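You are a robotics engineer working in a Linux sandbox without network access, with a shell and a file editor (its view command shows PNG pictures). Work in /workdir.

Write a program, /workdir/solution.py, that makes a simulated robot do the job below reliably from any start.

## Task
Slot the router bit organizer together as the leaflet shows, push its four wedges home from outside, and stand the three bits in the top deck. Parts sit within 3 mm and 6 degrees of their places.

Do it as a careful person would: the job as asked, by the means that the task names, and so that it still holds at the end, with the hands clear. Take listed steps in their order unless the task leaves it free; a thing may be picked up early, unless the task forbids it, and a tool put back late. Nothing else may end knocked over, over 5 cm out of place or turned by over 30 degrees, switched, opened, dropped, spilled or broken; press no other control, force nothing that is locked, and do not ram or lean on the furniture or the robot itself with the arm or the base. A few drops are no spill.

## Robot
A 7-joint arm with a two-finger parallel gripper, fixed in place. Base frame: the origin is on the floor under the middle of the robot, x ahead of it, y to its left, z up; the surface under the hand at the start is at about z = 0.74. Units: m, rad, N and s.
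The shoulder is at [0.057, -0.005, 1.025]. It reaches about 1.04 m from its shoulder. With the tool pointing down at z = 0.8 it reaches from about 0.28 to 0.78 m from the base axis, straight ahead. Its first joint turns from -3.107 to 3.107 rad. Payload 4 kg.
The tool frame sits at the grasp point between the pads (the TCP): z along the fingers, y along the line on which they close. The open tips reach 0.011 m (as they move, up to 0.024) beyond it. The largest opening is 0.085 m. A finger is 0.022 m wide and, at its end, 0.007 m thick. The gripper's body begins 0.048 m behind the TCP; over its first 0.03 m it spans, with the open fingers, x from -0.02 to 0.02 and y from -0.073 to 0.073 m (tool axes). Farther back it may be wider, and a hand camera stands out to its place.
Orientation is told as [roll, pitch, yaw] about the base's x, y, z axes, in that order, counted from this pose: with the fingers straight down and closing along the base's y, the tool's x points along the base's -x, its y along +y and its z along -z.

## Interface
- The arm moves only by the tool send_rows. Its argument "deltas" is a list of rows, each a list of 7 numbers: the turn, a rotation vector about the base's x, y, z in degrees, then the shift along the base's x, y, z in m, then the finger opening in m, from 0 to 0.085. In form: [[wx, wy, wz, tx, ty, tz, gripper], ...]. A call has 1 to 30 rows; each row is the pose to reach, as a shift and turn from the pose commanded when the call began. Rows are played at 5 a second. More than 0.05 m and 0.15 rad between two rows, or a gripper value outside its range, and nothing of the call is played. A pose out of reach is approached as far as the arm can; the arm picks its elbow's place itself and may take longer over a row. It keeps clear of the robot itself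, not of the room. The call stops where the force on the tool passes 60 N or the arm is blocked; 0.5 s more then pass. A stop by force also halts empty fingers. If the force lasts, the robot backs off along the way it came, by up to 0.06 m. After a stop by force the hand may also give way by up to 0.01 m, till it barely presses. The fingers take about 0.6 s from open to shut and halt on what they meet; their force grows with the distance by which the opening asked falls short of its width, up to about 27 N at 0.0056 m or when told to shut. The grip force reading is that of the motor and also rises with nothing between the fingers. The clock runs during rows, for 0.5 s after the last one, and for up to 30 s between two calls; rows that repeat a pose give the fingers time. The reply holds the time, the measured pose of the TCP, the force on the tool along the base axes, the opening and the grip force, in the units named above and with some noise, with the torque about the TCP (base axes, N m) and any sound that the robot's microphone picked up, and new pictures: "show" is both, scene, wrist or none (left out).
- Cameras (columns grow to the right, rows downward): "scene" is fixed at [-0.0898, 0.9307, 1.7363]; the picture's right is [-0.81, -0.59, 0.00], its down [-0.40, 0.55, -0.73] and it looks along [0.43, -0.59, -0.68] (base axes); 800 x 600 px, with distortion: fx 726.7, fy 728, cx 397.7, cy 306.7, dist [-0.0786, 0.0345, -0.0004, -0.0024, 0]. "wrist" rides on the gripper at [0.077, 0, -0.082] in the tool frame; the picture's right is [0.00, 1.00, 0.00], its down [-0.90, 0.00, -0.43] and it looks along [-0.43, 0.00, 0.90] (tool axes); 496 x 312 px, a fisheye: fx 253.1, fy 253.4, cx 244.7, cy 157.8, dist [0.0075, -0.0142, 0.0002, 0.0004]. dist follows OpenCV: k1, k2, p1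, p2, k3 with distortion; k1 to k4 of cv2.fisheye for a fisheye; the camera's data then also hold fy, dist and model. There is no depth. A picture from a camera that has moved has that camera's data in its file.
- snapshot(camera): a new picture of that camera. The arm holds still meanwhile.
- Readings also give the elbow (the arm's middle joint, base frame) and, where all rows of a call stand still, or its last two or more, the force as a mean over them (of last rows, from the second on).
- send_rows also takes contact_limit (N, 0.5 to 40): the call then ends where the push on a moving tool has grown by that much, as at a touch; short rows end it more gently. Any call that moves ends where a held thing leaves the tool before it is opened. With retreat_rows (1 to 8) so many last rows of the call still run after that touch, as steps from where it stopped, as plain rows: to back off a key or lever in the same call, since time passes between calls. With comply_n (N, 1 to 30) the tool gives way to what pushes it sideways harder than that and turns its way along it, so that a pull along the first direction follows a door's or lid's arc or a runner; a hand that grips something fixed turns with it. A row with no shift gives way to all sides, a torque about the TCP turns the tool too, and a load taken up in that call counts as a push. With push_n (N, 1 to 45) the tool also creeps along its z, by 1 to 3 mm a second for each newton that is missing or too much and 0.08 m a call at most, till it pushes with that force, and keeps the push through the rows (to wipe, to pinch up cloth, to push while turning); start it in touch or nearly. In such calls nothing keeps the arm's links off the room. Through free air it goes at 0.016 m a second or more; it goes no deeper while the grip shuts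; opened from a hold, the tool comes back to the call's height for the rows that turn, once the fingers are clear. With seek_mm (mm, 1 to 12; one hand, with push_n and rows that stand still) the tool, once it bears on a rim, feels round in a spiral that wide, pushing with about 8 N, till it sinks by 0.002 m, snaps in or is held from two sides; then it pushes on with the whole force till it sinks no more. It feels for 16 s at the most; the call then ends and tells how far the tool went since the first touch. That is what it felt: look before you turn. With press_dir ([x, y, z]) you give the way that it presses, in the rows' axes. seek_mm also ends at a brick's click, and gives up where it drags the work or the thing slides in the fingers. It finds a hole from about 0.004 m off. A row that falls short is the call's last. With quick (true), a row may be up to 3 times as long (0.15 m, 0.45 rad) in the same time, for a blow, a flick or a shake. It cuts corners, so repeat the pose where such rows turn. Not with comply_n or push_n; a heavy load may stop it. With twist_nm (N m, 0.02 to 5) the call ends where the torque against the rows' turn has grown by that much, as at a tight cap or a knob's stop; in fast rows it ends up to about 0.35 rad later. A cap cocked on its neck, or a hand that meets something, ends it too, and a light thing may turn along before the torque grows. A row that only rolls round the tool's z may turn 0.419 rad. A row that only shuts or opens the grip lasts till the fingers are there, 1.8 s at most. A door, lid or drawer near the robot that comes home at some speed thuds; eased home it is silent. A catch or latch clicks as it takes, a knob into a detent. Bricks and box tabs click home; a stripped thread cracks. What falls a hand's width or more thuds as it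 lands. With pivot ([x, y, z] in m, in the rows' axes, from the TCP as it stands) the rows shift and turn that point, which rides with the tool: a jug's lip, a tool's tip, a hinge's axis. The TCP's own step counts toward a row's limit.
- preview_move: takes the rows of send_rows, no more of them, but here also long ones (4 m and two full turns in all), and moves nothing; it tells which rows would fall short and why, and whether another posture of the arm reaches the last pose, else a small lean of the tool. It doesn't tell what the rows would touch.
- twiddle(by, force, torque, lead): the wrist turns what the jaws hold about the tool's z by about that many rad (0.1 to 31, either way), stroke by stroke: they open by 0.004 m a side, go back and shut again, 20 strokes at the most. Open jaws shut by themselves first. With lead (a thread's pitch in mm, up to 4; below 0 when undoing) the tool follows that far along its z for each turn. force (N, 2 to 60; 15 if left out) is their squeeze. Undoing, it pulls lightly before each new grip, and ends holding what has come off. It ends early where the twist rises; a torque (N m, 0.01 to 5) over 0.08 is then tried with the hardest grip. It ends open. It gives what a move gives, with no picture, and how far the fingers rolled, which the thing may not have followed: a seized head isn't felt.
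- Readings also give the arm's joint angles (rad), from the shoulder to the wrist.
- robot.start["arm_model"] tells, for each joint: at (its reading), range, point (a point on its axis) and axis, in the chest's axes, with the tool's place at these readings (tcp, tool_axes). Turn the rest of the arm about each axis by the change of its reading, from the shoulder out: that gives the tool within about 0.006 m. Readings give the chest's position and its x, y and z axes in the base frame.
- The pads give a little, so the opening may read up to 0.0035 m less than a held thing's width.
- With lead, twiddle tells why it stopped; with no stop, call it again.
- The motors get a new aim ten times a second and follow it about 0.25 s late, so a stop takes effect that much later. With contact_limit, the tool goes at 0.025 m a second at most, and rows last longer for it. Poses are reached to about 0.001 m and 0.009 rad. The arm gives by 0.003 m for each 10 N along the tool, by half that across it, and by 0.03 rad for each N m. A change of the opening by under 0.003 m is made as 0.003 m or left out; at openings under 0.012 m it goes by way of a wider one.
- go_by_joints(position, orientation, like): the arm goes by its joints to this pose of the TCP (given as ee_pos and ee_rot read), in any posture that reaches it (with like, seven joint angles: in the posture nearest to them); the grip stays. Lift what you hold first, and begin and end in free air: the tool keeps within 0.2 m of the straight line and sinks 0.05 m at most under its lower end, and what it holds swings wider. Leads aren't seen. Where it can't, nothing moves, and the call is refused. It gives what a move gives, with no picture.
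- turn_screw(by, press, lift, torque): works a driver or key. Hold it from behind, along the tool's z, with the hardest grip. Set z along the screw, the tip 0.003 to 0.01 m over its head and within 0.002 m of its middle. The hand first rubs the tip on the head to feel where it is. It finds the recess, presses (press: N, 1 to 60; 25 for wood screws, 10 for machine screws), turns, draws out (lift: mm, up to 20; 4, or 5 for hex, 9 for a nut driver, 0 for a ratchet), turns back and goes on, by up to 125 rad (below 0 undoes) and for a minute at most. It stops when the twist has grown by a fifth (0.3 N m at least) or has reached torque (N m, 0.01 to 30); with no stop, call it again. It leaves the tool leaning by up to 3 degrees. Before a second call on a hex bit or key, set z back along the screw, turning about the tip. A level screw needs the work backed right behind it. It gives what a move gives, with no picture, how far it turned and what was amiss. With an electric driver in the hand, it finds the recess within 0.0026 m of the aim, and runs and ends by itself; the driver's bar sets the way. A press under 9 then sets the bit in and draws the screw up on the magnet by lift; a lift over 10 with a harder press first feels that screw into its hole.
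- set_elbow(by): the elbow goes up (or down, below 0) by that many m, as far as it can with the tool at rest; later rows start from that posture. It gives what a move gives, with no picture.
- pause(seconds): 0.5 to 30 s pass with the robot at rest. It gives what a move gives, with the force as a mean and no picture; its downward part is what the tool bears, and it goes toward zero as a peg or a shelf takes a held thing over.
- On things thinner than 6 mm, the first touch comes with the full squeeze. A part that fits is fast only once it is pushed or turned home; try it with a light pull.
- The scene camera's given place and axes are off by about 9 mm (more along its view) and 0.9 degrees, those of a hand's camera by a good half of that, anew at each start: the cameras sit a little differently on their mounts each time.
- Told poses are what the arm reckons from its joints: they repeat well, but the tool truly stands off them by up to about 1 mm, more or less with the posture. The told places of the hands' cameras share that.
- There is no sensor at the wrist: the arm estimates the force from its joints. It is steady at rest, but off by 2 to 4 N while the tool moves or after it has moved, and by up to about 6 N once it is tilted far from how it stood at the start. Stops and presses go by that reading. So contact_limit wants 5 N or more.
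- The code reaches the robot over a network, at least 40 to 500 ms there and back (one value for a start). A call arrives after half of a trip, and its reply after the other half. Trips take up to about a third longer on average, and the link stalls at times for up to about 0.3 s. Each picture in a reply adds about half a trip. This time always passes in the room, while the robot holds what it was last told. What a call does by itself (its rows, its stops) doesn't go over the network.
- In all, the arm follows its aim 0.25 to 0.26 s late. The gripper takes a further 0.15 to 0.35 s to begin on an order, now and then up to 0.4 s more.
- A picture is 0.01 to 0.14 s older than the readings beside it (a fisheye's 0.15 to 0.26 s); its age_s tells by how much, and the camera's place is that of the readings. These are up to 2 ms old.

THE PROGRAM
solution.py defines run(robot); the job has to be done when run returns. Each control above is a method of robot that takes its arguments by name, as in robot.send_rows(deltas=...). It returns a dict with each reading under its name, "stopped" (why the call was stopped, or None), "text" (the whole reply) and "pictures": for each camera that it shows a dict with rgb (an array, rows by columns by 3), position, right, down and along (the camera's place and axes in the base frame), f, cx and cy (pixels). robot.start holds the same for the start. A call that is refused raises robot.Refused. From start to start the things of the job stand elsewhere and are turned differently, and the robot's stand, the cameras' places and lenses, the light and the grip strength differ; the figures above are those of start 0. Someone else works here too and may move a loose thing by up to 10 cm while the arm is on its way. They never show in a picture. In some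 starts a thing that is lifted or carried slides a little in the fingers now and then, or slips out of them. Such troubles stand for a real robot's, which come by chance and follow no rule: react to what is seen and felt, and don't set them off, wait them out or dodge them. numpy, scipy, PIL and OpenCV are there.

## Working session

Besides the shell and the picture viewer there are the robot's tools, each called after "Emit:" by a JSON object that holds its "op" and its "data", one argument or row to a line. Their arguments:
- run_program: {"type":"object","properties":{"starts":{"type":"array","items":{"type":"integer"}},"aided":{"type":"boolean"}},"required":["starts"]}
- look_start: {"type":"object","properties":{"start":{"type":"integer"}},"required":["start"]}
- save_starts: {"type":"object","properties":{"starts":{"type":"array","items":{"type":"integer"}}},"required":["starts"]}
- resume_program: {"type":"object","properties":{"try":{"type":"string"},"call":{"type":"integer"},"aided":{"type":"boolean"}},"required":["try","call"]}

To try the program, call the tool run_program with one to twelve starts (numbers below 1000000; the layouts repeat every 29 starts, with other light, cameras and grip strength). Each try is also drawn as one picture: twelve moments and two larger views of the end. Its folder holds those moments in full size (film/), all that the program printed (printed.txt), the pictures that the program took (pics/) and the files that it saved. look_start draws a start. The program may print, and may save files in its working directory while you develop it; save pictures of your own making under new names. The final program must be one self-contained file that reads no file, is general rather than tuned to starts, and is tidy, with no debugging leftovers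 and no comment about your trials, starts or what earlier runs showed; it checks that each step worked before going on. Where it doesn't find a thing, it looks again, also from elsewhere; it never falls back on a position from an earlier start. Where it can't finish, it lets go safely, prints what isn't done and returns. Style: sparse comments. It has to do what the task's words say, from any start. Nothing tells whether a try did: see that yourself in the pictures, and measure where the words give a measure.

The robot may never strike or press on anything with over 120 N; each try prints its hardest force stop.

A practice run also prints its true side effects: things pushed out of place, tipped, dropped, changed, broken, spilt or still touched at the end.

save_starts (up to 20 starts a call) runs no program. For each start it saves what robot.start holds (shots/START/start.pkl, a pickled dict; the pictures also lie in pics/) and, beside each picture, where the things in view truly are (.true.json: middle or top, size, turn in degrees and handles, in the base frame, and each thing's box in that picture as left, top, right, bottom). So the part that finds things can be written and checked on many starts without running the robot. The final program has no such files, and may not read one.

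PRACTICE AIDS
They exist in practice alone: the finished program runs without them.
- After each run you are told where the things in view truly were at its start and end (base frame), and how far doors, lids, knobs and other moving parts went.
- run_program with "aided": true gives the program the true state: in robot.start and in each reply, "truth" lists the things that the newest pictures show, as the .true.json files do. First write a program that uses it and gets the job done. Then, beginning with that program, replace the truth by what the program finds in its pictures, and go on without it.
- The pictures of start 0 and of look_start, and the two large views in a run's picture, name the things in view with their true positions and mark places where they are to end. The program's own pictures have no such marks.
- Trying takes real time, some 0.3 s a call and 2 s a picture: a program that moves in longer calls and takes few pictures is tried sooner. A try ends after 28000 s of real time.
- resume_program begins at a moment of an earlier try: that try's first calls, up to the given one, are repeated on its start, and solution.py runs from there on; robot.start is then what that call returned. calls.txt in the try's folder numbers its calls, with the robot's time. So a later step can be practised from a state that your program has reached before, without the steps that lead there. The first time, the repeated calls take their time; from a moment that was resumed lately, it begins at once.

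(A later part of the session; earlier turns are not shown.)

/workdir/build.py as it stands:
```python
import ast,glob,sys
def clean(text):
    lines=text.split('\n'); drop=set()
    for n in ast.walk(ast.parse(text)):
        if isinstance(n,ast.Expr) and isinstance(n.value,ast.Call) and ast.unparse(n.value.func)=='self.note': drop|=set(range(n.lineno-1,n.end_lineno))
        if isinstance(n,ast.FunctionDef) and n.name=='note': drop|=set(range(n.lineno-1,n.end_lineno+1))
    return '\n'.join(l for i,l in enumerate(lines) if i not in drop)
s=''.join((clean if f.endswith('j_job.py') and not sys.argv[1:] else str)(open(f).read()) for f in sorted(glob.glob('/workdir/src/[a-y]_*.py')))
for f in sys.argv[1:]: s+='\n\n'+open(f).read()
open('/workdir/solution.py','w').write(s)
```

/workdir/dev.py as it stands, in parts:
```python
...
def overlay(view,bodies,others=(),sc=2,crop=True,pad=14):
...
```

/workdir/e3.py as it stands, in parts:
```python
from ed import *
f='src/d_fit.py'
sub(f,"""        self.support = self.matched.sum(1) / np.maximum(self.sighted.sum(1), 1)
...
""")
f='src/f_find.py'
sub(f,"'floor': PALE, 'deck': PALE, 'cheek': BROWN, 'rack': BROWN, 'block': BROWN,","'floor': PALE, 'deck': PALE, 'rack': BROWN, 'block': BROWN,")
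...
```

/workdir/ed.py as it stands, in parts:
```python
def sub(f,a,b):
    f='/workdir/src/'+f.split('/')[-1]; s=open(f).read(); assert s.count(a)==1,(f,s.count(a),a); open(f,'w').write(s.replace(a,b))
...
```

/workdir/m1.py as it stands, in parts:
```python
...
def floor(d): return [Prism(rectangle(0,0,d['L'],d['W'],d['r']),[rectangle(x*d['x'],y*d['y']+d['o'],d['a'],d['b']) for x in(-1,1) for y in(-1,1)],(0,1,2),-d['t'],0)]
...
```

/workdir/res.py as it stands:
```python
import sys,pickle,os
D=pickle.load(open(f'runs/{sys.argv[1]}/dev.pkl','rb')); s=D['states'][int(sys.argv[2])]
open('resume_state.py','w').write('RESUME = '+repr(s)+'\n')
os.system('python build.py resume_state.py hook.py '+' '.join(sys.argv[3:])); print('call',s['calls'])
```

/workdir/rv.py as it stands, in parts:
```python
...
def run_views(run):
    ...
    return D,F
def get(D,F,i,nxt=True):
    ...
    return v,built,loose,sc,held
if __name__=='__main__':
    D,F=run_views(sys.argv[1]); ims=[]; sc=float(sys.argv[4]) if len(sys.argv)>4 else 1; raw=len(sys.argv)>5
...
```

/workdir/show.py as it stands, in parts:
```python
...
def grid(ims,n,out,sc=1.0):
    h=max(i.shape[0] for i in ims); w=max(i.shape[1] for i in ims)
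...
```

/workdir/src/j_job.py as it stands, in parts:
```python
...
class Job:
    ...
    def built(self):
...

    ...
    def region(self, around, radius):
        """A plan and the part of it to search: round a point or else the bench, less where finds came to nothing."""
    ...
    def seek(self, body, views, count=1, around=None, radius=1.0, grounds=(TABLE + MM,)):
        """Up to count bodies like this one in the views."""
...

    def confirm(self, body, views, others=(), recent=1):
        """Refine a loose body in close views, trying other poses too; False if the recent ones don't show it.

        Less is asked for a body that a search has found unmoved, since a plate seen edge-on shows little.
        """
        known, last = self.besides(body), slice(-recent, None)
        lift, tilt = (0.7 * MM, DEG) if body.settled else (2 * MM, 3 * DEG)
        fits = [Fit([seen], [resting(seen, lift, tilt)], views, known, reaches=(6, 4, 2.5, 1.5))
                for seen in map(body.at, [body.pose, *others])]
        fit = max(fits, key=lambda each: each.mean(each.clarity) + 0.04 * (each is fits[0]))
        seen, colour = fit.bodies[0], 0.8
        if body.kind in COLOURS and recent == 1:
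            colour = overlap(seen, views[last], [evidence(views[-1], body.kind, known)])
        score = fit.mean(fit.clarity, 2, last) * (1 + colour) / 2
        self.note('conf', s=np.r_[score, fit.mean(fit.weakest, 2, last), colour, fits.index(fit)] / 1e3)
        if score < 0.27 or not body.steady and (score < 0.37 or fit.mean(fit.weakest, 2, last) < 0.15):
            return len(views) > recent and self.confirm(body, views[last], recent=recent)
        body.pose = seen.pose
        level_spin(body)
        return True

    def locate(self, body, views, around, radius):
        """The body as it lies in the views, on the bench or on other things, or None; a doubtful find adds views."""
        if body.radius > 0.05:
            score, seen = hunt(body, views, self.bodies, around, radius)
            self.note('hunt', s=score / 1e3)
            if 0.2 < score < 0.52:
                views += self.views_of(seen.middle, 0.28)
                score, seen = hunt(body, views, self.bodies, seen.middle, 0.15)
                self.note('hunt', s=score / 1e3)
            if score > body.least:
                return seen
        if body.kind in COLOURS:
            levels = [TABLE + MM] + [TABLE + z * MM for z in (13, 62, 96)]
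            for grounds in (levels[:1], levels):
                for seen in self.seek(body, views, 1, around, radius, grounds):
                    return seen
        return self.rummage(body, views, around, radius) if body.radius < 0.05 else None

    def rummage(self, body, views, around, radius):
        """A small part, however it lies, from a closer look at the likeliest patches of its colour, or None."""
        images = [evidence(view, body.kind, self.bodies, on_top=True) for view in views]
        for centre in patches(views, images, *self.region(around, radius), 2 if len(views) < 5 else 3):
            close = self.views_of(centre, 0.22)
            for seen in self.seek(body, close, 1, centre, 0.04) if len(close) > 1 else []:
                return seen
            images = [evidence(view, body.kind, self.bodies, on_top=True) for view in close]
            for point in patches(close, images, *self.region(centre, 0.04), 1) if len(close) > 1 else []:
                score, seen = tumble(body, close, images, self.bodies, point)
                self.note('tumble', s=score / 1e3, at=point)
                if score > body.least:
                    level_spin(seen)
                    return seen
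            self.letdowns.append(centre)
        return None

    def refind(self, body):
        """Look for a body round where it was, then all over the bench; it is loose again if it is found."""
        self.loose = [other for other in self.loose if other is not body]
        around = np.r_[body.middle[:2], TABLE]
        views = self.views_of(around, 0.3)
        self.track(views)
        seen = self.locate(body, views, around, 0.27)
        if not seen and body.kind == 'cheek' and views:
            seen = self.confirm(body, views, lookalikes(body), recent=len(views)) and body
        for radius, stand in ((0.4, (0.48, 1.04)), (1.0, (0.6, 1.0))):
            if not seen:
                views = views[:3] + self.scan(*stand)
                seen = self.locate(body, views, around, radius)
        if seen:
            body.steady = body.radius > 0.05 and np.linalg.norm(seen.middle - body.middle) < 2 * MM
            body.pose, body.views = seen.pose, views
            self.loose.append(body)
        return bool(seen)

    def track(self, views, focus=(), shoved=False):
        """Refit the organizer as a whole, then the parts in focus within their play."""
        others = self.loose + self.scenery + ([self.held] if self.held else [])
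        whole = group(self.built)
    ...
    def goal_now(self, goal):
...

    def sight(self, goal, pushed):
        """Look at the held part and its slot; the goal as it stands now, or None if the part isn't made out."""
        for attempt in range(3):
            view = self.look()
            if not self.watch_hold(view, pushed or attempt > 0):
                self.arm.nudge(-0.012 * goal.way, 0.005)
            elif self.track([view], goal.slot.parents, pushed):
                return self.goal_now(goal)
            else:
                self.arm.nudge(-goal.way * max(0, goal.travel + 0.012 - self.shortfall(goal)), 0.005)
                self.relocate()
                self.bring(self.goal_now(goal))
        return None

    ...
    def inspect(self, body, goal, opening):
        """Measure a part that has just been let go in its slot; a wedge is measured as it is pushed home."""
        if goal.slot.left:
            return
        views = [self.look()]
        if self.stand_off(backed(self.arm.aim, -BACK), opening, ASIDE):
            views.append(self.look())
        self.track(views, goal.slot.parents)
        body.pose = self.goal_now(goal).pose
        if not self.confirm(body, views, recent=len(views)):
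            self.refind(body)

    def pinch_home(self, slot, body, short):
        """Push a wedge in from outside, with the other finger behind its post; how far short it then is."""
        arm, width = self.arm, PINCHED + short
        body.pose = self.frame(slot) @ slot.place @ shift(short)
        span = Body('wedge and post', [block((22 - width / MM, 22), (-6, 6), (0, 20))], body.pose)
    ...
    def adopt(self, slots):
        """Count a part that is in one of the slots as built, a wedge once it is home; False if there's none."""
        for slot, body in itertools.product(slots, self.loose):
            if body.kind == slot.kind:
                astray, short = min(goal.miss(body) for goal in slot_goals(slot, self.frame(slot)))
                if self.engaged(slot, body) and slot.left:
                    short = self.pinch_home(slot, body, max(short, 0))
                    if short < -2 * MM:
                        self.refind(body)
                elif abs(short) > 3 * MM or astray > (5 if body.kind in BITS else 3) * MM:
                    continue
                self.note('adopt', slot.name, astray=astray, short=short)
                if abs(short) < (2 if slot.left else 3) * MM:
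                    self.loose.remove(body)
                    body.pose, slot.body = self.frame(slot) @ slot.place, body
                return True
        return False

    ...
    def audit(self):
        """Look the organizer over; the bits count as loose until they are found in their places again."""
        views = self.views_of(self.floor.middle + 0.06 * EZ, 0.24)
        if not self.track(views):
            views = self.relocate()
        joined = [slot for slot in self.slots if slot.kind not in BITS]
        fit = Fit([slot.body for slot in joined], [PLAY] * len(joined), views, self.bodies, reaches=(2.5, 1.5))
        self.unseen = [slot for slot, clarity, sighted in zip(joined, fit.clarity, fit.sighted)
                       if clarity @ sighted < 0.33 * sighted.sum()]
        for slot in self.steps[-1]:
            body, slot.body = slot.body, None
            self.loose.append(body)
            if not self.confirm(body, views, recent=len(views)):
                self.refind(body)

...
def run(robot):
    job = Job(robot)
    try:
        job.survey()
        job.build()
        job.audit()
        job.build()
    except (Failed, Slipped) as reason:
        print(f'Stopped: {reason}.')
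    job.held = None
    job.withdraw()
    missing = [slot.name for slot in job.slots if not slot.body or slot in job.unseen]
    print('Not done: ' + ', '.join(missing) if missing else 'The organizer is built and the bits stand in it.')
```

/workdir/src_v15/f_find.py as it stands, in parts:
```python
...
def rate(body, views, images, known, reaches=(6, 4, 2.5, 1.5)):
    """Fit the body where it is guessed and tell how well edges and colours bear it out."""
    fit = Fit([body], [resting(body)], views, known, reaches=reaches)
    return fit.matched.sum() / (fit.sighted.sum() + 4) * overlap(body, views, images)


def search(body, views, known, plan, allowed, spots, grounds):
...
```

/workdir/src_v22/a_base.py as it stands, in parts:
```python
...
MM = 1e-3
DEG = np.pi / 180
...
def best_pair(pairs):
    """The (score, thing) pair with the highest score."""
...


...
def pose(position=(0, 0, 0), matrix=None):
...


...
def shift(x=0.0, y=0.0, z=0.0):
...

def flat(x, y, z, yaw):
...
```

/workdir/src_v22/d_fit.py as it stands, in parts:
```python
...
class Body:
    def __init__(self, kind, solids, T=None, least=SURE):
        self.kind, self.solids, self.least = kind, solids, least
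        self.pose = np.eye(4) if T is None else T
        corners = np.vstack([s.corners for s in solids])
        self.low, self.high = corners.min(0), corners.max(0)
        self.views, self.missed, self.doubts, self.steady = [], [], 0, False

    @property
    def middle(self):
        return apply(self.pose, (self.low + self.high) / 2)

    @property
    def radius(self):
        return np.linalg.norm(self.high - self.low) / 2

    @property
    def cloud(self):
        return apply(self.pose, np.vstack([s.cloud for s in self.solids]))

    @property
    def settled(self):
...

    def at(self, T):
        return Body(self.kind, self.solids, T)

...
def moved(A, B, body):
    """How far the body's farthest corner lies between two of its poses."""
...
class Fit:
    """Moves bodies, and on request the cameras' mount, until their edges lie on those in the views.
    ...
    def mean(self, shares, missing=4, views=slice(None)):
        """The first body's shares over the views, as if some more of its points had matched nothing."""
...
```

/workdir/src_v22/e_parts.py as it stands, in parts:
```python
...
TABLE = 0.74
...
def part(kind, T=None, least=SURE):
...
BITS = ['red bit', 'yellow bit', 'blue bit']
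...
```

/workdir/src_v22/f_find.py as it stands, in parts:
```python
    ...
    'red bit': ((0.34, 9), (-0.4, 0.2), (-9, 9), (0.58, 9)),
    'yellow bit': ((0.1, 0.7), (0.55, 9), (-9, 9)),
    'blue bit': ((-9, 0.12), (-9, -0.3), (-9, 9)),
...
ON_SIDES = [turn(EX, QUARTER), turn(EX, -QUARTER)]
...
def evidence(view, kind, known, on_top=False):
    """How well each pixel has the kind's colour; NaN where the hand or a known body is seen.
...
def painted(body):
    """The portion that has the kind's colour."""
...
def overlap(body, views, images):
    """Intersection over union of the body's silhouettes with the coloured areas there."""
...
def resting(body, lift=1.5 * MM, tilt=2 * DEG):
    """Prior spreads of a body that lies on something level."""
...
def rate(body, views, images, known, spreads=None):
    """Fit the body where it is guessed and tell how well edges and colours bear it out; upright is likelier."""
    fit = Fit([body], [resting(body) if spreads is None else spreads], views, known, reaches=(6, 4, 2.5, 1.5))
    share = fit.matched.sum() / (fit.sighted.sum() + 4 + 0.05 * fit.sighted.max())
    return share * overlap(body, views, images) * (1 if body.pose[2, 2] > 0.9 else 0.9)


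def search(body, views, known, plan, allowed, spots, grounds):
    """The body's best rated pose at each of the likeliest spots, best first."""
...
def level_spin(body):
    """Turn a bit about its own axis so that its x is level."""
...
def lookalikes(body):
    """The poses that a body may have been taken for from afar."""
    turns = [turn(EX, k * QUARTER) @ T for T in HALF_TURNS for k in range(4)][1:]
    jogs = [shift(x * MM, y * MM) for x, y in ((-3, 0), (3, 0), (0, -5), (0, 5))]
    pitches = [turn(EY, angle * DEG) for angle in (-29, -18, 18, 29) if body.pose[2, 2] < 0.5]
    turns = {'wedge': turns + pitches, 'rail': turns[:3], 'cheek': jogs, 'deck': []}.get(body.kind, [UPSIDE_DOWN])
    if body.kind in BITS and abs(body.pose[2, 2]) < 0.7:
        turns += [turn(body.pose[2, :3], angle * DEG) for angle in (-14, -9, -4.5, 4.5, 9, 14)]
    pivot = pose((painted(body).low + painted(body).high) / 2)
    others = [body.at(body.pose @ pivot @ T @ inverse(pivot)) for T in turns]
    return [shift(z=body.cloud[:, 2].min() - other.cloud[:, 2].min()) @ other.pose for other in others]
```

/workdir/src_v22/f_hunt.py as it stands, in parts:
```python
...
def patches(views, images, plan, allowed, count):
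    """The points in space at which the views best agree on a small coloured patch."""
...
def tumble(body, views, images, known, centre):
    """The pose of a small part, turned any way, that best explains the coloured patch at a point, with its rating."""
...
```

```bash
cd /workdir && python - <<'E'
from ed import sub
sub('src/d_fit.py',"""    def at(self, T):
""","""    @property
    def sunk(self):
        return self.cloud[:, 2].min() < TABLE - 5.5 * MM

    def at(self, T):
""")
sub('src/f_find.py',"""    share = fit.matched.sum() / (fit.sighted.sum() + 4 + 0.05 * fit.sighted.max())
""","""    if body.sunk and body.radius < 0.05:
        return 0
    share = fit.matched.sum() / (fit.sighted.sum() + 4 + 0.05 * fit.sighted.max())
""")
sub('src/f_find.py',"""    return [shift(z=body.cloud[:, 2].min() - other.cloud[:, 2].min()) @ other.pose for other in others]
""","""    return [shift(z=body.cloud[:, 2].min() - other.cloud[:, 2].min()) @ other.pose for other in others]


def toppled(bit):
    \"\"\"The poses of a bit that lies with its head where this one's is.\"\"\"
    head = pose(-painted(bit.at(np.eye(4))).middle)
    return [flat(*painted(bit).middle, yaw * DEG) @ ON_SIDES[0] @ head for yaw in range(0, 360, 15)]
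""")
E
cat > bt.py <<'E'
from rv import *
import types
def job(D,F,i):
    j=Job.__new__(Job); v,built,loose,sc,held=get(D,F,i); j.floor=built[0]; j.slots=[types.SimpleNamespace(body=b) for b in built[1:]]; j.loose=loose; j.scenery=sc; j.letdowns=[]
    j.note=lambda *a,**k: print('   ',a,{n:np.round(np.array(x)*1e3,2).tolist() for n,x in k.items()}); return j
def views(D,F,idx):
    V=[get(D,F,i)[0] for i in idx]
    for v in V: v.mount=V[0].mount
    return V
if __name__=='__main__':
    D,F=run_views('039_start152')
    for idx in ([127,128],[129],[170,171,172]):
        j=job(D,F,idx[-1]); V=views(D,F,idx)
        for k,x in zip(BITS,(-42,0,42)):
            if k!='yellow bit' and len(idx)<3: continue
            j2=job(D,F,idx[-1]); j2.loose=[b for b in j2.loose if b.kind!=k]; j2.slots=[s for s in j2.slots if s.body.kind!=k]
            b=part(k,j.floor.pose@shift(x*MM,31*MM,54*MM)); t=time.time()
            print(idx,k,j2.confirm(b,V,toppled(b),recent=len(V)),b.middle,b.pose[2,:3],round(time.time()-t,1))
            b=part(k,j.floor.pose@shift(x*MM,31*MM,54*MM)); t=time.time()
            for s,f in search(b,V,j2.bodies,*j2.region(b.middle,.1),2,[TABLE+z*MM for z in (1,13,62,96)]): print('    search',round(s,2),f.middle,f.pose[2,:3],round(time.time()-t,1))
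    V=views(D,F,[116,117,118]); j=job(D,F,118); j.loose=[b for b in j.loose if b.kind!='yellow bit']; b=part('yellow bit')
    for g in ([1],[1,13,62,96]):
        for s,f in search(b,V,j.bodies,*j.region(np.r_[.327,.447,.75],.1),2,[TABLE+z*MM for z in g]): print('fallen',g,round(s,2),f.middle,f.pose[2,:3],f.cloud[:,2].min())
    im=[evidence(v,b.kind,j.bodies,on_top=True) for v in V]
    for p in patches(V,im,*j.region(np.r_[.327,.447,.75],.1),1):
        s,f=tumble(b,V,im,j.bodies,p); print('tumble',round(s,2),f.middle,f.pose[2,:3],f.cloud[:,2].min())
E
python bt.py
```

```text
    ('conf',) {'s': [0.49, 0.59, 0.8, 0.0]}
[127, 128] yellow bit True [0.2482 0.5198 0.8363] [-0.094  -0.0751  0.9927] 0.8Traceback (most recent call last):
  File "/workdir/bt.py", line 20, in <module>
    for s,f in search(b,V,j2.bodies,*j2.region(b.middle,.1),2,[TABLE+z*MM for z in (1,13,62,96)]): print('    search',round(s,2),f.middle,f.pose[2,:3],round(time.time()-t,1))
                                     ~~~~~~~~~^^^^^^^^^^^^^
  File "/workdir/src/j_job.py", line 153, in region
    plan, allowed = self.plan, self.area
                    ^^^^^^^^^
AttributeError: 'Job' object has no attribute 'plan'
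```

```bash
cd /workdir && sed -i 's/j.letdowns=\[\]/j.letdowns=[]; j.plan=j.area=None/' bt.py && python bt.py
```

```text
    ('conf',) {'s': [0.49, 0.59, 0.8, 0.0]}
[127, 128] yellow bit True [0.2482 0.5198 0.8363] [-0.094  -0.0751  0.9927] 0.8
    search 0.58 [0.251  0.5192 0.8317] [0.0068 0.0326 0.9994] 2.7
    search 0.1 [0.2678 0.4974 0.7624] [-0.      1.     -0.0006] 2.7
    ('conf',) {'s': [0.51, 0.58, 0.7, 0.0]}
[129] yellow bit True [0.2513 0.5201 0.8318] [0.0245 0.0715 0.9971] 0.7
    search 0.65 [0.2527 0.5189 0.8268] [0.0059 0.024  0.9997] 1.1
    search 0.36 [0.2419 0.524  0.8606] [0.0415 0.037  0.9985] 1.1
    ('conf',) {'s': [0.77, 0.89, 0.8, 0.0]}
[170, 171, 172] red bit True [0.221  0.4918 0.8298] [-0.0004 -0.0056  1.    ] 1.2
    search 0.77 [0.2206 0.4918 0.8291] [-0.0102  0.0006  0.9999] 3.4
    search 0.29 [0.1979 0.4901 0.775 ] [ 0.0302  0.0108 -0.9995] 3.4
    ('conf',) {'s': [0.39, 0.42, 0.8, 0.0]}
[170, 171, 172] yellow bit True [0.2476 0.5215 0.8331] [-0.0379  0.0174  0.9991] 1.1
    search 0.42 [0.2476 0.5215 0.8319] [-0.0058  0.0089  0.9999] 3.1
    search 0.12 [0.2276 0.4921 0.7624] [-0.     1.     0.002] 3.1
    ('conf',) {'s': [0.78, 0.83, 0.8, 0.0]}
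[170, 171, 172] blue bit True [0.2814 0.5495 0.8328] [ 0.0015 -0.0122  0.9999] 1.1
    search 0.66 [0.2814 0.5496 0.832 ] [ 0.0038 -0.0094  0.9999] 1.7
    search 0.07 [0.2874 0.583  0.761 ] [-0.0001  1.      0.0024] 1.7
fallen [1] 0.54 [0.3272 0.447  0.7603] [0.0675 0.0075 0.9977] 0.7350380164069702
fallen [1, 13, 62, 96] 0.5 [0.3272 0.447  0.7603] [0.0675 0.0075 0.9977] 0.7350380164069702
fallen [1, 13, 62, 96] 0.05 [0.3373 0.4854 0.8112] [-0.0003  1.     -0.0086] 0.8016723609346574
tumble 0.46 [0.3198 0.4487 0.7708] [ 0.2484 -0.6801 -0.6898] 0.7528871182805947
```

```bash
cd /workdir && cat > bt2.py <<'E'
from bt import *
D,F=run_views('039_start152'); idx=[170,171,172]
j=job(D,F,idx[-1]); V=views(D,F,idx); k='yellow bit'
j.loose=[b for b in j.loose if b.kind!=k]; j.slots=[s for s in j.slots if s.body.kind!=k]
b=part(k,j.floor.pose@shift(0,31*MM,54*MM)); im=[evidence(v,k,j.bodies,on_top=True) for v in V]
R=[]
for T in [b.pose]+toppled(b):
    s=b.at(T); f=Fit([s],[resting(s,2*MM,3*DEG)],V,j.bodies,reaches=(6,4,2.5,1.5)); R.append((f.mean(f.clarity),overlap(s,V,im),s))
R.sort(key=lambda r:-r[0])
for r in R[:5]: print(round(r[0],2),round(r[1],2),r[2].middle,r[2].pose[:3,2])
ims=[overlay(v,[R[0][2]],j.bodies,sc=5,pad=30) for v in V]+[overlay(v,[R[1][2]],j.bodies,sc=5,pad=30) for v in V]
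for p in patches(V,im,*j.region(b.middle,.05),1):
    s,f=tumble(b,V,im,j.bodies,p); print('tumble',round(s,2),p,f.middle,f.pose[:3,2],overlap(f,V,im)); ims+=[overlay(v,[f],j.bodies,sc=5,pad=30) for v in V]
grid([cv2.resize(i,(400,400)) for i in ims],3,'v/a.jpg')
E
python bt2.py
```

```text
0.42 0.68 [0.2476 0.5215 0.8331] [ 0.0379 -0.0174  0.9991]
0.33 0.39 [0.2623 0.5119 0.8431] [-0.8481  0.5279  0.0457]
0.33 0.46 [0.2539 0.5073 0.845 ] [-0.2347  0.969  -0.0776]
0.32 0.66 [0.2463 0.5347 0.8484] [ 0.2021 -0.9781 -0.0508]
0.32 0.46 [0.2641 0.5198 0.8461] [-0.9955  0.0121  0.0935]
tumble 0.62 [0.2449 0.5257 0.842 ] [0.2568 0.5152 0.8427] [-0.8088  0.5655  0.1612] 0.8061935107676137
```

View /workdir/v/a.jpg

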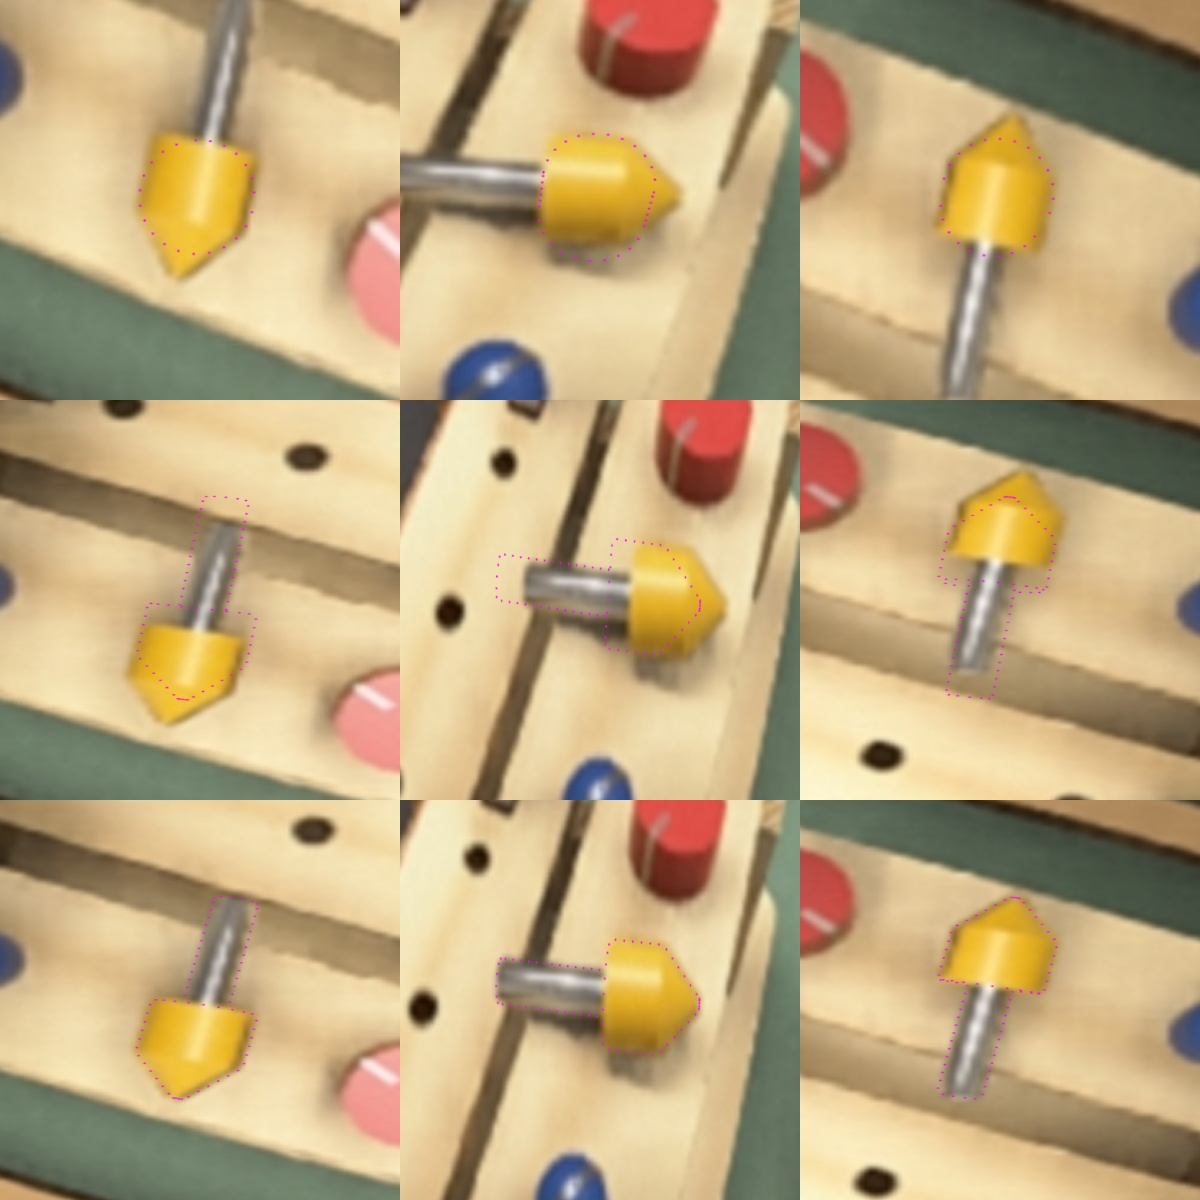

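```bash
cd /workdir && cat > bt3.py <<'E'
from bt import *
import re
for f in sorted(glob.glob('runs/0[23]*/log.txt')):
    run=f.split('/')[1]
    if int(run[:3])<int(sys.argv[1]) or int(run[:3])>int(sys.argv[2]) or not os.path.exists(f'runs/{run}/dev.pkl'): continue
    L=open(f).read().split('\n'); D=None; tp=None
    for n,l in enumerate(L):
        m=re.search(r'p(\d+) +track',l)
        if m: tp=int(m[1])
        m=re.search(r'p(\d+) +refind (wedge|\w+ bit) True \[(.*?)\]',l)
        if not m: continue
        p=int(m[1]); k=m[2]; mid=np.array(m[3].split(),float)*MM
        if D is None: D,F=run_views(run)
        if p>=len(F) or p<3: continue
        V=views(D,F,[p-3,p-2,p-1]); j=job(D,F,p-1); c=[b for b in j.loose if b.kind==k and np.linalg.norm(b.middle-mid)<3*MM]
        if not c: continue
        seen=c[0]; j.loose.remove(seen); im=[evidence(v,k,j.bodies,on_top=True) for v in V]; t=time.time()
        s=rate(seen.at(seen.pose),V,im,j.bodies); out=''
        if s<.7:
            r,b=tumble(seen,V,im,j.bodies,painted(seen).middle); out='tumble %.2f moved %.0f up %s'%(r,moved(b.pose,seen.pose,seen)*1e3,b.pose[2,:3].round(2))
        nxt=[('T' if 'confirm True' in x else 'F' if 'confirm False' in x else 'ok' if 'took True' in x else 'x') for x in L[n+1:n+16] if 'confirm' in x or 'took' in x][:4]
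        print(run,'p%d'%p,k,'' if tp==p else 'far','%.2f'%s,seen.pose[2,:3].round(2),out,*nxt,'%.0fs'%(time.time()-t),flush=True)
E
(timeout 550 python bt3.py 20 26 > o1.txt 2>&1 &) ; timeout 550 python bt3.py 27 39 > o2.txt 2>&1; sleep 20; cat o1.txt o2.txt | sed 's/_start/_/; s/ bit//' | grep tumble | cut -c1-120; cat o1.txt o2.txt | wc -l
```

```text
020_66 p139 red  0.59 [ 0.    1.   -0.04] tumble 0.63 moved 1 up [-0.12  0.99 -0.03] T T T ok 4s
020_67 p94 wedge  0.64 [0.02 1.   0.01] tumble 0.65 moved 1 up [-0.02  1.    0.03] T T T ok 3s
020_67 p106 wedge  0.50 [0.07 0.03 1.  ] tumble 0.54 moved 6 up [-0.05  0.25  0.97] T T F F 3s
020_67 p121 wedge  0.63 [ 0.04 -1.    0.  ] tumble 0.64 moved 1 up [ 0.07 -1.   -0.01] T T T ok 3s
020_67 p162 red  0.52 [ 0.01  0.02 -1.  ] tumble 0.53 moved 0 up [-0.03 -0.   -1.  ] x T T T 4s
020_69 p199 blue  0.59 [-0.    1.   -0.02] tumble 0.63 moved 2 up [-0.04  1.   -0.04] x T T T 4s
020_71 p186 blue  0.48 [0. 1. 0.] tumble 0.54 moved 1 up [ 0.46 -0.89  0.01] T T T ok 4s
020_73 p175 red  0.66 [ 0.04 -0.02 -1.  ] tumble 0.61 moved 2 up [ 0.02 -0.01 -1.  ] x T T T 3s
021_76 p87 wedge  0.69 [-0.01  0.06  1.  ] tumble 0.73 moved 1 up [-0.01  0.03  1.  ] T T T ok 4s
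021_77 p101 yellow far 0.48 [-0.    1.    0.07] tumble 0.48 moved 0 up [-0.62  0.78  0.06] T T T ok 5s
021_80 p100 blue  0.51 [ 0.    1.   -0.07] tumble 0.59 moved 4 up [-0.67 -0.74 -0.11] T T T ok 5s
021_83 p113 red  0.51 [-0.    1.   -0.03] tumble 0.60 moved 2 up [ 0.14 -0.99 -0.03] x T T T 5s
024_89 p118 yellow far 0.57 [0.   1.   0.03] tumble 0.56 moved 0 up [-0.89 -0.46  0.04] T T T ok 4s
024_89 p139 red  0.53 [ 0.    1.   -0.02] tumble 0.63 moved 5 up [-0.97  0.21 -0.09] T T T ok 4s
024_90 p116 blue  0.00 [-0.    1.   -0.06] tumble 0.47 moved 2 up [-0.92 -0.36 -0.12] T T T ok 5s
024_90 p133 blue  0.45 [-0.    1.   -0.05] tumble 0.54 moved 4 up [ 0.61 -0.79  0.01] T T T ok 5s
024_90 p154 red  0.45 [ 0.03 -0.03 -1.  ] tumble 0.46 moved 1 up [-0.    0.06 -1.  ] T T T ok 4s
024_90 p161 red  0.41 [-0.  1.  0.] tumble 0.43 moved 1 up [-0.41  0.91  0.03] T x T T 5s
024_90 p169 red  0.48 [-0.    1.   -0.02] tumble 0.58 moved 2 up [ 0.68  0.73 -0.01] T T T ok 4s
024_92 p96 wedge  0.68 [-0.03 -1.    0.02] tumble 0.67 moved 2 up [-0.04 -1.    0.01] T T T ok 2s
024_92 p103 wedge  0.69 [-0.01  1.    0.02] tumble 0.69 moved 1 up [0.   1.   0.03] T T T ok 3s
024_92 p115 wedge  0.65 [0.   1.   0.01] tumble 0.67 moved 1 up [-0.02  1.    0.01] x T T T 3s
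024_94 p127 blue  0.69 [-0.01 -0.03  1.  ] tumble 0.72 moved 1 up [-0.    0.05  1.  ] T T T ok 4s
024_94 p146 yellow far 0.00 [-0.26 -0.02  0.97] tumble 0.37 moved 36 up [0.38 0.85 0.36] x T T T 4s
024_94 p159 yellow  0.42 [0.   1.   0.04] tumble 0.34 moved 53 up [-0.05  0.41 -0.91] x T T T 4s
027_102 p89 wedge  0.44 [0.03 0.04 1.  ] tumble 0.61 moved 30 up [ 0.16 -0.98 -0.13] F x T T 3s
027_102 p93 wedge  0.65 [ 0. -1.  0.] tumble 0.65 moved 1 up [ 0.03 -1.   -0.04] x T T T 3s
027_102 p128 wedge  0.66 [-0.01  1.   -0.01] tumble 0.66 moved 1 up [-0.02  1.   -0.01] T T T ok 3s
027_102 p170 blue far 0.63 [ 0.    1.   -0.06] tumble 0.62 moved 1 up [-0.03  1.   -0.08] T T T ok 4s
027_104 p106 wedge  0.69 [ 0.04 -1.    0.01] tumble 0.71 moved 6 up [-0.01 -1.    0.09] x T T T 3s
027_105 p95 wedge  0.65 [ 0.5  -0.   -0.87] tumble 0.66 moved 0 up [ 0.49 -0.   -0.87] T T T ok 2s
027_105 p104 wedge  0.67 [-1.   -0.01  0.01] tumble 0.69 moved 2 up [-1.   -0.03  0.01] x T T T 4s
027_106 p95 wedge  0.66 [-0.03  1.   -0.03] tumble 0.68 moved 2 up [-0.06  1.   -0.07] T T T ok 3s
027_106 p166 yellow  0.45 [0.   1.   0.02] tumble 0.41 moved 15 up [ 0.21 -0.88 -0.42] x T T T 4s
027_98 p129 red  0.50 [ 0.    1.   -0.01] tumble 0.58 moved 3 up [-0.95  0.32 -0.05] T T T ok 5s
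027_98 p146 red  0.37 [-0.    1.    0.02] tumble 0.40 moved 9 up [ 0.99  0.03 -0.13] T x T T 5s
034_133 p90 wedge  0.63 [ 0.01 -0.03  1.  ] tumble 0.64 moved 1 up [ 0.01 -0.06  1.  ] x T T T 3s
034_133 p139 yellow  0.55 [ 0.  1. -0.] tumble 0.43 moved 28 up [-0.88  0.01 -0.48] x T T T 3s
034_137 p84 wedge  0.66 [ 0.48  0.   -0.88] tumble 0.67 moved 0 up [ 0.48  0.   -0.88] T T T ok 4s
034_137 p98 wedge  0.62 [-1.    0.01  0.  ] tumble 0.62 moved 0 up [-1.  0.  0.] x T T T 3s
034_137 p119 wedge  0.68 [-1.   -0.01  0.01] tumble 0.68 moved 1 up [-1.    0.01  0.  ] x T T T 3s
038_133 p3 wedge  0.58 [ 0.01 -0.04  1.  ] tumble 0.58 moved 1 up [ 0.01 -0.05  1.  ] T T T ok 3s
039_144 p94 yellow  0.50 [-0.    1.    0.08] tumble 0.36 moved 14 up [ 0.96  0.18 -0.24] T T T ok 4s
039_150 p99 red  0.56 [ 0.02 -0.03 -1.  ] tumble 0.31 moved 58 up [-0.54 -0.78  0.31] x T T T 5s
039_152 p83 wedge  0.70 [0.01 1.   0.01] tumble 0.70 moved 0 up [0. 1. 0.] T T T ok 4s
039_152 p119 yellow  0.00 [0.04 0.03 1.  ] tumble 0.50 moved 29 up [-0.73 -0.32  0.61] T T T ok 4s
039_152 p146 red  0.50 [-0.01 -0.   -1.  ] tumble 0.49 moved 1 up [-0.01  0.01 -1.  ] x T T T 5s
039_152 p155 red  0.44 [-0.    1.   -0.04] tumble 0.64 moved 72 up [-0.41 -0.91 -0.02] x T x T 4s
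88
```

```bash
cd /workdir && python - <<'E'
import glob,re
R=[]
for f in sorted(glob.glob('runs/0[23]*/log.txt')):
    L=open(f).read().split('\n')
    for n,l in enumerate(L):
        m=re.search(r'adopt (\w+ bit) astray ([\d.]+)',l)
        if m and 'confirm True' in L[n-2] and 'conf s' in L[n-3] and 'track' in L[n-4]:
            R.append((float(re.search(r'conf s \[\s*([\d.]+)',L[n-3])[1]),m[1],m[2],f[5:17]))
print(len(R),sorted(R)[:12])
E
cp src_v22/f_find.py src/f_find.py; cp src_v22/d_fit.py src/d_fit.py; python - <<'E'
from ed import sub
sub('src/f_find.py','''    """Fit the body where it is guessed and tell how well edges and colours bear it out; upright is likelier."""
''','''    """Fit the body where it is guessed and tell how well edges and colours bear it out.

    Upright is likelier, and sunk into the bench is unlikely.
    """
''')
sub('src/f_find.py',"""    return share * overlap(body, views, images) * (1 if body.pose[2, 2] > 0.9 else 0.9)
""","""    sunk = body.radius < 0.05 and body.cloud[:, 2].min() < TABLE - 5.5 * MM
    return share * overlap(body, views, images) * (0.6 if sunk else 1 if body.pose[2, 2] > 0.9 else 0.9)
""")
sub('src/j_job.py',"""                for seen in self.seek(body, views, 1, around, radius, grounds):
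                    return seen
        return self.rummage(body, views, around, radius) if body.radius < 0.05 else None
""","""                for seen in self.seek(body, views, 1, around, radius, grounds):
                    return self.challenge(seen, views) if body.radius < 0.05 else seen
        return self.rummage(body, views, around, radius) if body.radius < 0.05 else None

    def challenge(self, seen, views):
        \"\"\"The find of a small part, or else a pose, turned any way, that explains a doubtful find better.\"\"\"
        images = [evidence(view, seen.kind, self.bodies, on_top=True) for view in views]
        score = rate(seen.at(seen.pose), views, images, self.bodies)
        if score < 0.68:
            _, seen = best_pair([(score + 0.05, seen), tumble(seen, views, images, self.bodies, painted(seen).middle)])
            level_spin(seen)
        return seen
""")
sub('src/j_job.py',"for seen in self.seek(body, close, 1, centre, 0.04) if len(close) > 1 else []:\n                return seen\n","for seen in self.seek(body, close, 1, centre, 0.04) if len(close) > 1 else []:\n                return self.challenge(seen, close)\n")
E
grep -n "def best_pair" -A3 src/*.py
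```

```text
194 [(0.62, 'yellow bit', '0.46', '021_start82/'), (0.65, 'yellow bit', '1.27', '021_start81/'), (0.66, 'blue bit', '0.69', '024_start90/'), (0.66, 'red bit', '1.16', '034_start138'), (0.67, 'yellow bit', '1.19', '039_start146'), (0.69, 'red bit', '1.08', '021_start79/'), (0.69, 'red bit', '2.62', '036_start140'), (0.69, 'yellow bit', '0.7', '034_start139'), (0.69, 'yellow bit', '0.95', '021_start87/'), (0.7, 'red bit', '1.44', '024_start93/'), (0.7, 'yellow bit', '0.85', '034_start133'), (0.7, 'yellow bit', '0.9', '027_start98/')]
src/a_base.py:15:def best_pair(pairs):
src/a_base.py-16-    """The (score, thing) pair with the highest score."""
src/a_base.py-17-    return max(pairs, key=lambda pair: pair[0])
src/a_base.py-18-
```

```bash
cd /workdir && python - <<'E'
from ed import sub
f='src/j_job.py'
sub(f,"def confirm(self, body, views, others=(), recent=1):","def confirm(self, body, views, others=(), recent=1, least=0.27):")
sub(f,"if score < 0.27 or not body.steady","if score < least or not body.steady")
sub(f,"""        body.pose = self.goal_now(goal).pose
        if not self.confirm(body, views, recent=len(views)):
            self.refind(body)
""","""        body.pose = self.goal_now(goal).pose
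        self.verify(body, views)

    def verify(self, body, views):
        \"\"\"Refine a part in its slot; a bit must show clearly, since one that lies across its hole looks much alike.\"\"\"
        if not self.confirm(body, views, recent=len(views), least=0.57 if body.kind in BITS else 0.27):
            self.refind(body)
""")
sub(f,"astray > (5 if body.kind in BITS else 3) * MM","astray > (4 if body.kind in BITS else 3) * MM")
sub(f,'''"""Look the organizer over; the bits count as loose until they are found in their places again."""''','''"""Look the organizer over; False if a bit is not found in its place again."""''')
sub(f,"""            self.loose.append(body)
            if not self.confirm(body, views, recent=len(views)):
                self.refind(body)

    def build""","""            self.loose.append(body)
            self.verify(body, views)
            self.adopt([slot])
        return all(slot.body for slot in self.slots)

    def build""")
sub(f,"""        job.build()
        job.audit()
        job.build()
""","""        for attempt in range(3):
            job.build()
            if job.audit():
                break
""")
E
python res.py 039_start152 28; sed -n '/def audit/,/def build/p' src/j_job.py
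```

```text
call 418
    def audit(self):
        """Look the organizer over; False if a bit is not found in its place again."""
        views = self.views_of(self.floor.middle + 0.06 * EZ, 0.24)
        if not self.track(views):
            views = self.relocate()
        joined = [slot for slot in self.slots if slot.kind not in BITS]
        fit = Fit([slot.body for slot in joined], [PLAY] * len(joined), views, self.bodies, reaches=(2.5, 1.5))
        self.unseen = [slot for slot, clarity, sighted in zip(joined, fit.clarity, fit.sighted)
                       if clarity @ sighted < 0.33 * sighted.sum()]
        for slot in self.steps[-1]:
            body, slot.body = slot.body, None
            self.loose.append(body)
            self.verify(body, views)
            self.adopt([slot])
        return all(slot.body for slot in self.slots)

    def build(self):
```

```bash
cd /workdir && cat > rf.py <<'E'
_b0 = Job.build
def _b1(j):
    Job.build = _b0
    j.refind(j.loose[-1]); _b0(j)
Job.build = _b1
E
python res.py 039_start152 27 rf.py
```

```text
call 391
```

Emit:
{"op": "resume_program", "data": {
  "try": "039_start152",
  "call": 391
}}

```text
start 152: the program ran to its end; ended at 1138 s after 161 calls; force stops 0; side effects: none; picture: runs/040_start152/film.png
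truly, at the start (base frame, m): organizer floor middle [0.271, 0.497, 0.748], turned -135.0 degrees; stepped cheek middle [0.174, 0.591, 0.798], turned -45.0 degrees; stepped cheek middle [0.132, 0.634, 0.798], turned -45.0 degrees; notched rail middle [0.05, 0.687, 0.758], turned -96.0 degrees; drilled deck middle [0.521, 0.094, 0.746], turned 144.0 degrees; locking wedge middle [0.445, 0.42, 0.752], turned -45.0 degrees; locking wedge middle [0.78, 0.26, 0.75], turned -75.0 degrees; drilled deck middle [0.612, 0.183, 0.746], turned -65.0 degrees; locking wedge middle [0.412, 0.245, 0.751], turned 38.0 degrees; locking wedge middle [0.55, 0.465, 0.75], turned -26.0 degrees; red router bit middle [0.391, 0.374, 0.764], turned 30.0 degrees; yellow router bit middle [0.422, 0.34, 0.767], turned -134.0 degrees; blue router bit middle [0.304, 0.352, 0.768], turned 153.0 degrees; leaflet middle [0.633, 0.598, 0.873], turned -38.0 degrees
truly, at the end (base frame, m): organizer floor middle [0.274, 0.497, 0.748], turned -136.0 degrees; stepped cheek middle [0.222, 0.443, 0.798], turned 44.0 degrees; stepped cheek middle [0.33, 0.547, 0.798], turned 44.0 degrees; notched rail middle [0.31, 0.46, 0.772], turned -136.0 degrees; drilled deck middle [0.293, 0.477, 0.796], turned -136.0 degrees; locking wedge middle [0.307, 0.574, 0.846], turned 44.0 degrees; locking wedge middle [0.196, 0.466, 0.846], turned -135.0 degrees; drilled deck middle [0.252, 0.52, 0.83], turned 44.0 degrees; locking wedge middle [0.349, 0.532, 0.812], turned 44.0 degrees; locking wedge middle [0.237, 0.423, 0.812], turned -136.0 degrees; red router bit middle [0.222, 0.491, 0.83], turned 58.0 degrees; yellow router bit middle [0.252, 0.52, 0.833], turned -108.0 degrees; blue router bit middle [0.282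, 0.549, 0.834], turned 167.0 degrees; leaflet middle [0.633, 0.598, 0.873], turned -38.0 degrees
The organizer is built and the bits stand in it.
```

```bash
cd /workdir && grep -v "trk s\|track\|inhand\|conf s\|jump" runs/040_start152/log.txt | cut -c1-150 | head -70; python res.py 039_start152 30
```

```text
829 c400 p3   refind yellow bit True [332. 444. 760.] [0.   0.75 0.66]
829 c400 p3 FILL 0 ['red bit', 'yellow bit', 'blue bit']
829 c400 p3  take yellow bit [332. 444. 760.] cost 9.1 lean 7 open 27/31 seat [ 2.1 15.2 39.8] -> aside
842 c402 p4   confirm True [-0.18  0.36 -0.97] z 739.6
845 c404 p5   confirm True [0.11 0.3  0.05] z 739.6
852 c408 p6   confirm True [-0.01  0.09  0.67] z 740.3
854 c410 p7    gripped d [0.29 0.17 0.38 0.02 0.07 0.05] s 0.68 F 0
857 c411 p7  took True opening 18.8
872 c417 p8 FILL 1 ['red bit', 'yellow bit', 'blue bit']
872 c417 p8  take yellow bit [488. 268. 766.] cost 0.2 lean 0 open 37/31 seat [ 0.   0.  54.9] -> yellow bit
885 c422 p9   confirm True [ 0.77 -0.49 -0.08] z 740.4
887 c424 p10   confirm True [-0.2  -0.3   0.06] z 740.5
894 c428 p11   confirm True [-0.19  0.07  0.15] z 740.6
896 c430 p12    gripped d [-0.19 -0.04  0.64 -0.18 -0.14 -0.  ] s 0.74 F 0
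898 c431 p12  took True opening 18.8
901 c432 p12   STOP stopped in row 10: the held thing left the tool; the commanded pose is now the measured on F [ 0.6 -1.1  0.5]
901 c432 p12   TEXT heard: thud
901 c432 p12    SLIPPED F [ 0.6 -1.1  0.5]
923 c443 p15   refind yellow bit True [381. 422. 752.] [0.   1.   0.03]
923 c443 p15 FILL 2 ['red bit', 'yellow bit', 'blue bit']
923 c443 p15  take yellow bit [381. 422. 752.] cost 11.4 lean 2 open 37/31 seat [ 0.  17.8 28. ] -> aside
936 c445 p16   confirm True [-1.87 -0.85 -0.11] z 742.8
938 c447 p17   confirm True [-0.19 -0.26 -0.52] z 742.1
945 c451 p18   confirm True [-0.12 -0.21 -0.27] z 741.9
947 c453 p19    gripped d [ 0.52  0.23  0.07 -0.03  0.03  0.34] s 0.58 F 0
950 c454 p19  took True opening 18.8
965 c460 p20 FILL 3 ['red bit', 'yellow bit', 'blue bit']
965 c460 p20  take yellow bit [ 72. 476. 750.] cost 9.3 lean 45 open 37/31 seat [ 0.  18.1 46.1] -> aside
974 c462 p21   confirm True [-0.33  0.52 -0.4 ] z 740.1
976 c464 p22   confirm True [ 0.28 -0.05 -0.4 ] z 739.9
983 c468 p23   confirm True [-0.15 -0.06 -0.08] z 739.9
985 c470 p24    gripped d [-0.72  0.14  1.36  0.07  0.03 -0.09] s 0.67 F 0
987 c471 p24  took True opening 18.8
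1002 c477 p25 FILL 4 ['red bit', 'yellow bit', 'blue bit']
1002 c477 p25  take yellow bit [-72. 621. 767.] cost 0.2 lean 0 open 37/31 seat [ 0.   0.  54.9] -> yellow bit
1008 c479 p26   confirm True [-0.98  0.27 -0.05] z 741.6
1010 c481 p27   confirm True [1.23 0.06 0.15] z 741.8
1016 c485 p28   confirm True [-0.29 -0.32  0.03] z 741.8
1018 c487 p29    gripped d [-0.19  0.04  1.06  0.26 -0.19  0.  ] s 0.67 F 0
1021 c488 p29  took True opening 18.8
1025 c490 p30    miss astray 0.77 short 60.28 F 0
1028 c492 p31    miss astray 0.14 short 31.49 F 0
1032 c493 p31   STOP stopped in row 15: the force on the tool changed by as much as was asked; the commanded po F [ 0.1 -0.1  0.8]
1032 c493 p31    push short 2.39 off [ 0.39 -0.26  2.39] rot [-0.02 -0.18 -0.17] F [ 0.1 -0.1  0.8]
1032 c494 p32    miss astray 0.57 short 2.43 F 0
1039 c499 p34   confirm True [0.26 0.9  0.7 ] z 808.4
1039 c499 p34 FILL 5 ['red bit', 'yellow bit', 'blue bit']
1039 c499 p34    adopt yellow bit astray 0.93 short 0.69 F 0
1039 c499 p34 FILL 6 ['red bit', 'blue bit']
1039 c499 p34  take blue bit [303. 352. 768.] cost 0.2 lean 0 open 34/28 seat [ 0.  0. 55.] -> blue bit
1045 c501 p35   confirm True [ 0.61 -0.07 -0.12] z 742.3
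1048 c503 p36   confirm True [-0.19  0.21  0.11] z 742.4
1054 c507 p37   confirm True [0.1  0.13 0.13] z 742.5
1057 c509 p38    gripped d [-0.41  0.38  0.71 -0.09 -0.05 -0.  ] s 0.57 F 0
1059 c510 p38  took True opening 16.0
1063 c512 p39    miss astray 0.75 short 60.2 F 0
1066 c514 p40    miss astray 0.6 short 31.8 F 0
1070 c515 p40    push short 1.0 off [0.6  0.35 1.  ] rot [ 0.38  0.03 -0.14] F [-1.4 -2.   8.2]
1070 c516 p41    miss astray 0.32 short 1.24 F 0
1079 c521 p43   confirm True [-0.    0.16  1.13] z 808.6
1079 c521 p43 FILL 7 ['red bit', 'blue bit']
1079 c521 p43    adopt blue bit astray 0.78 short 1.13 F 0
1079 c521 p43 FILL 8 ['red bit']
1079 c521 p43  take red bit [391. 374. 764.] cost 0.2 lean 1 open 43/37 seat [ 0.   0.  54.6] -> red bit
1089 c524 p44   confirm True [-0.4   0.91 -0.14] z 741.8
1092 c526 p45   confirm True [-0.52  0.06  0.05] z 741.8
1098 c530 p46   confirm True [0.19 0.03 0.11] z 741.9
1100 c532 p47    gripped d [-0.6   0.05  0.99 -0.1   0.02  0.  ] s 0.64 F 0
1103 c533 p47  took True opening 24.8
1107 c535 p48    miss astray 0.45 short 58.86 F 0
call 420
```

Emit:
{"op": "resume_program", "data": {
  "try": "039_start152",
  "call": 420
}}

```text
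start 152: the program ran to its end; ended at 1121 s after 125 calls; force stops 0; side effects: none; picture: runs/041_start152/film.png
truly, at the start (base frame, m): organizer floor middle [0.271, 0.497, 0.748], turned -135.0 degrees; stepped cheek middle [0.174, 0.591, 0.798], turned -45.0 degrees; stepped cheek middle [0.132, 0.634, 0.798], turned -45.0 degrees; notched rail middle [0.05, 0.687, 0.758], turned -96.0 degrees; drilled deck middle [0.521, 0.094, 0.746], turned 144.0 degrees; locking wedge middle [0.445, 0.42, 0.752], turned -45.0 degrees; locking wedge middle [0.78, 0.26, 0.75], turned -75.0 degrees; drilled deck middle [0.612, 0.183, 0.746], turned -65.0 degrees; locking wedge middle [0.412, 0.245, 0.751], turned 38.0 degrees; locking wedge middle [0.55, 0.465, 0.75], turned -26.0 degrees; red router bit middle [0.391, 0.374, 0.764], turned 30.0 degrees; yellow router bit middle [0.422, 0.34, 0.767], turned -134.0 degrees; blue router bit middle [0.304, 0.352, 0.768], turned 153.0 degrees; leaflet middle [0.633, 0.598, 0.873], turned -38.0 degrees
truly, at the end (base frame, m): organizer floor middle [0.274, 0.497, 0.748], turned -136.0 degrees; stepped cheek middle [0.222, 0.443, 0.798], turned 44.0 degrees; stepped cheek middle [0.33, 0.547, 0.798], turned 44.0 degrees; notched rail middle [0.31, 0.46, 0.772], turned -136.0 degrees; drilled deck middle [0.293, 0.477, 0.796], turned -136.0 degrees; locking wedge middle [0.308, 0.574, 0.846], turned 44.0 degrees; locking wedge middle [0.196, 0.466, 0.846], turned -136.0 degrees; drilled deck middle [0.252, 0.52, 0.83], turned 44.0 degrees; locking wedge middle [0.349, 0.532, 0.812], turned 44.0 degrees; locking wedge middle [0.237, 0.423, 0.812], turned -136.0 degrees; red router bit middle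 [0.222, 0.491, 0.83], turned 59.0 degrees; yellow router bit middle [0.252, 0.52, 0.833], turned -111.0 degrees; blue router bit middle [0.283, 0.549, 0.834], turned 167.0 degrees
The organizer is built and the bits stand in it.
```

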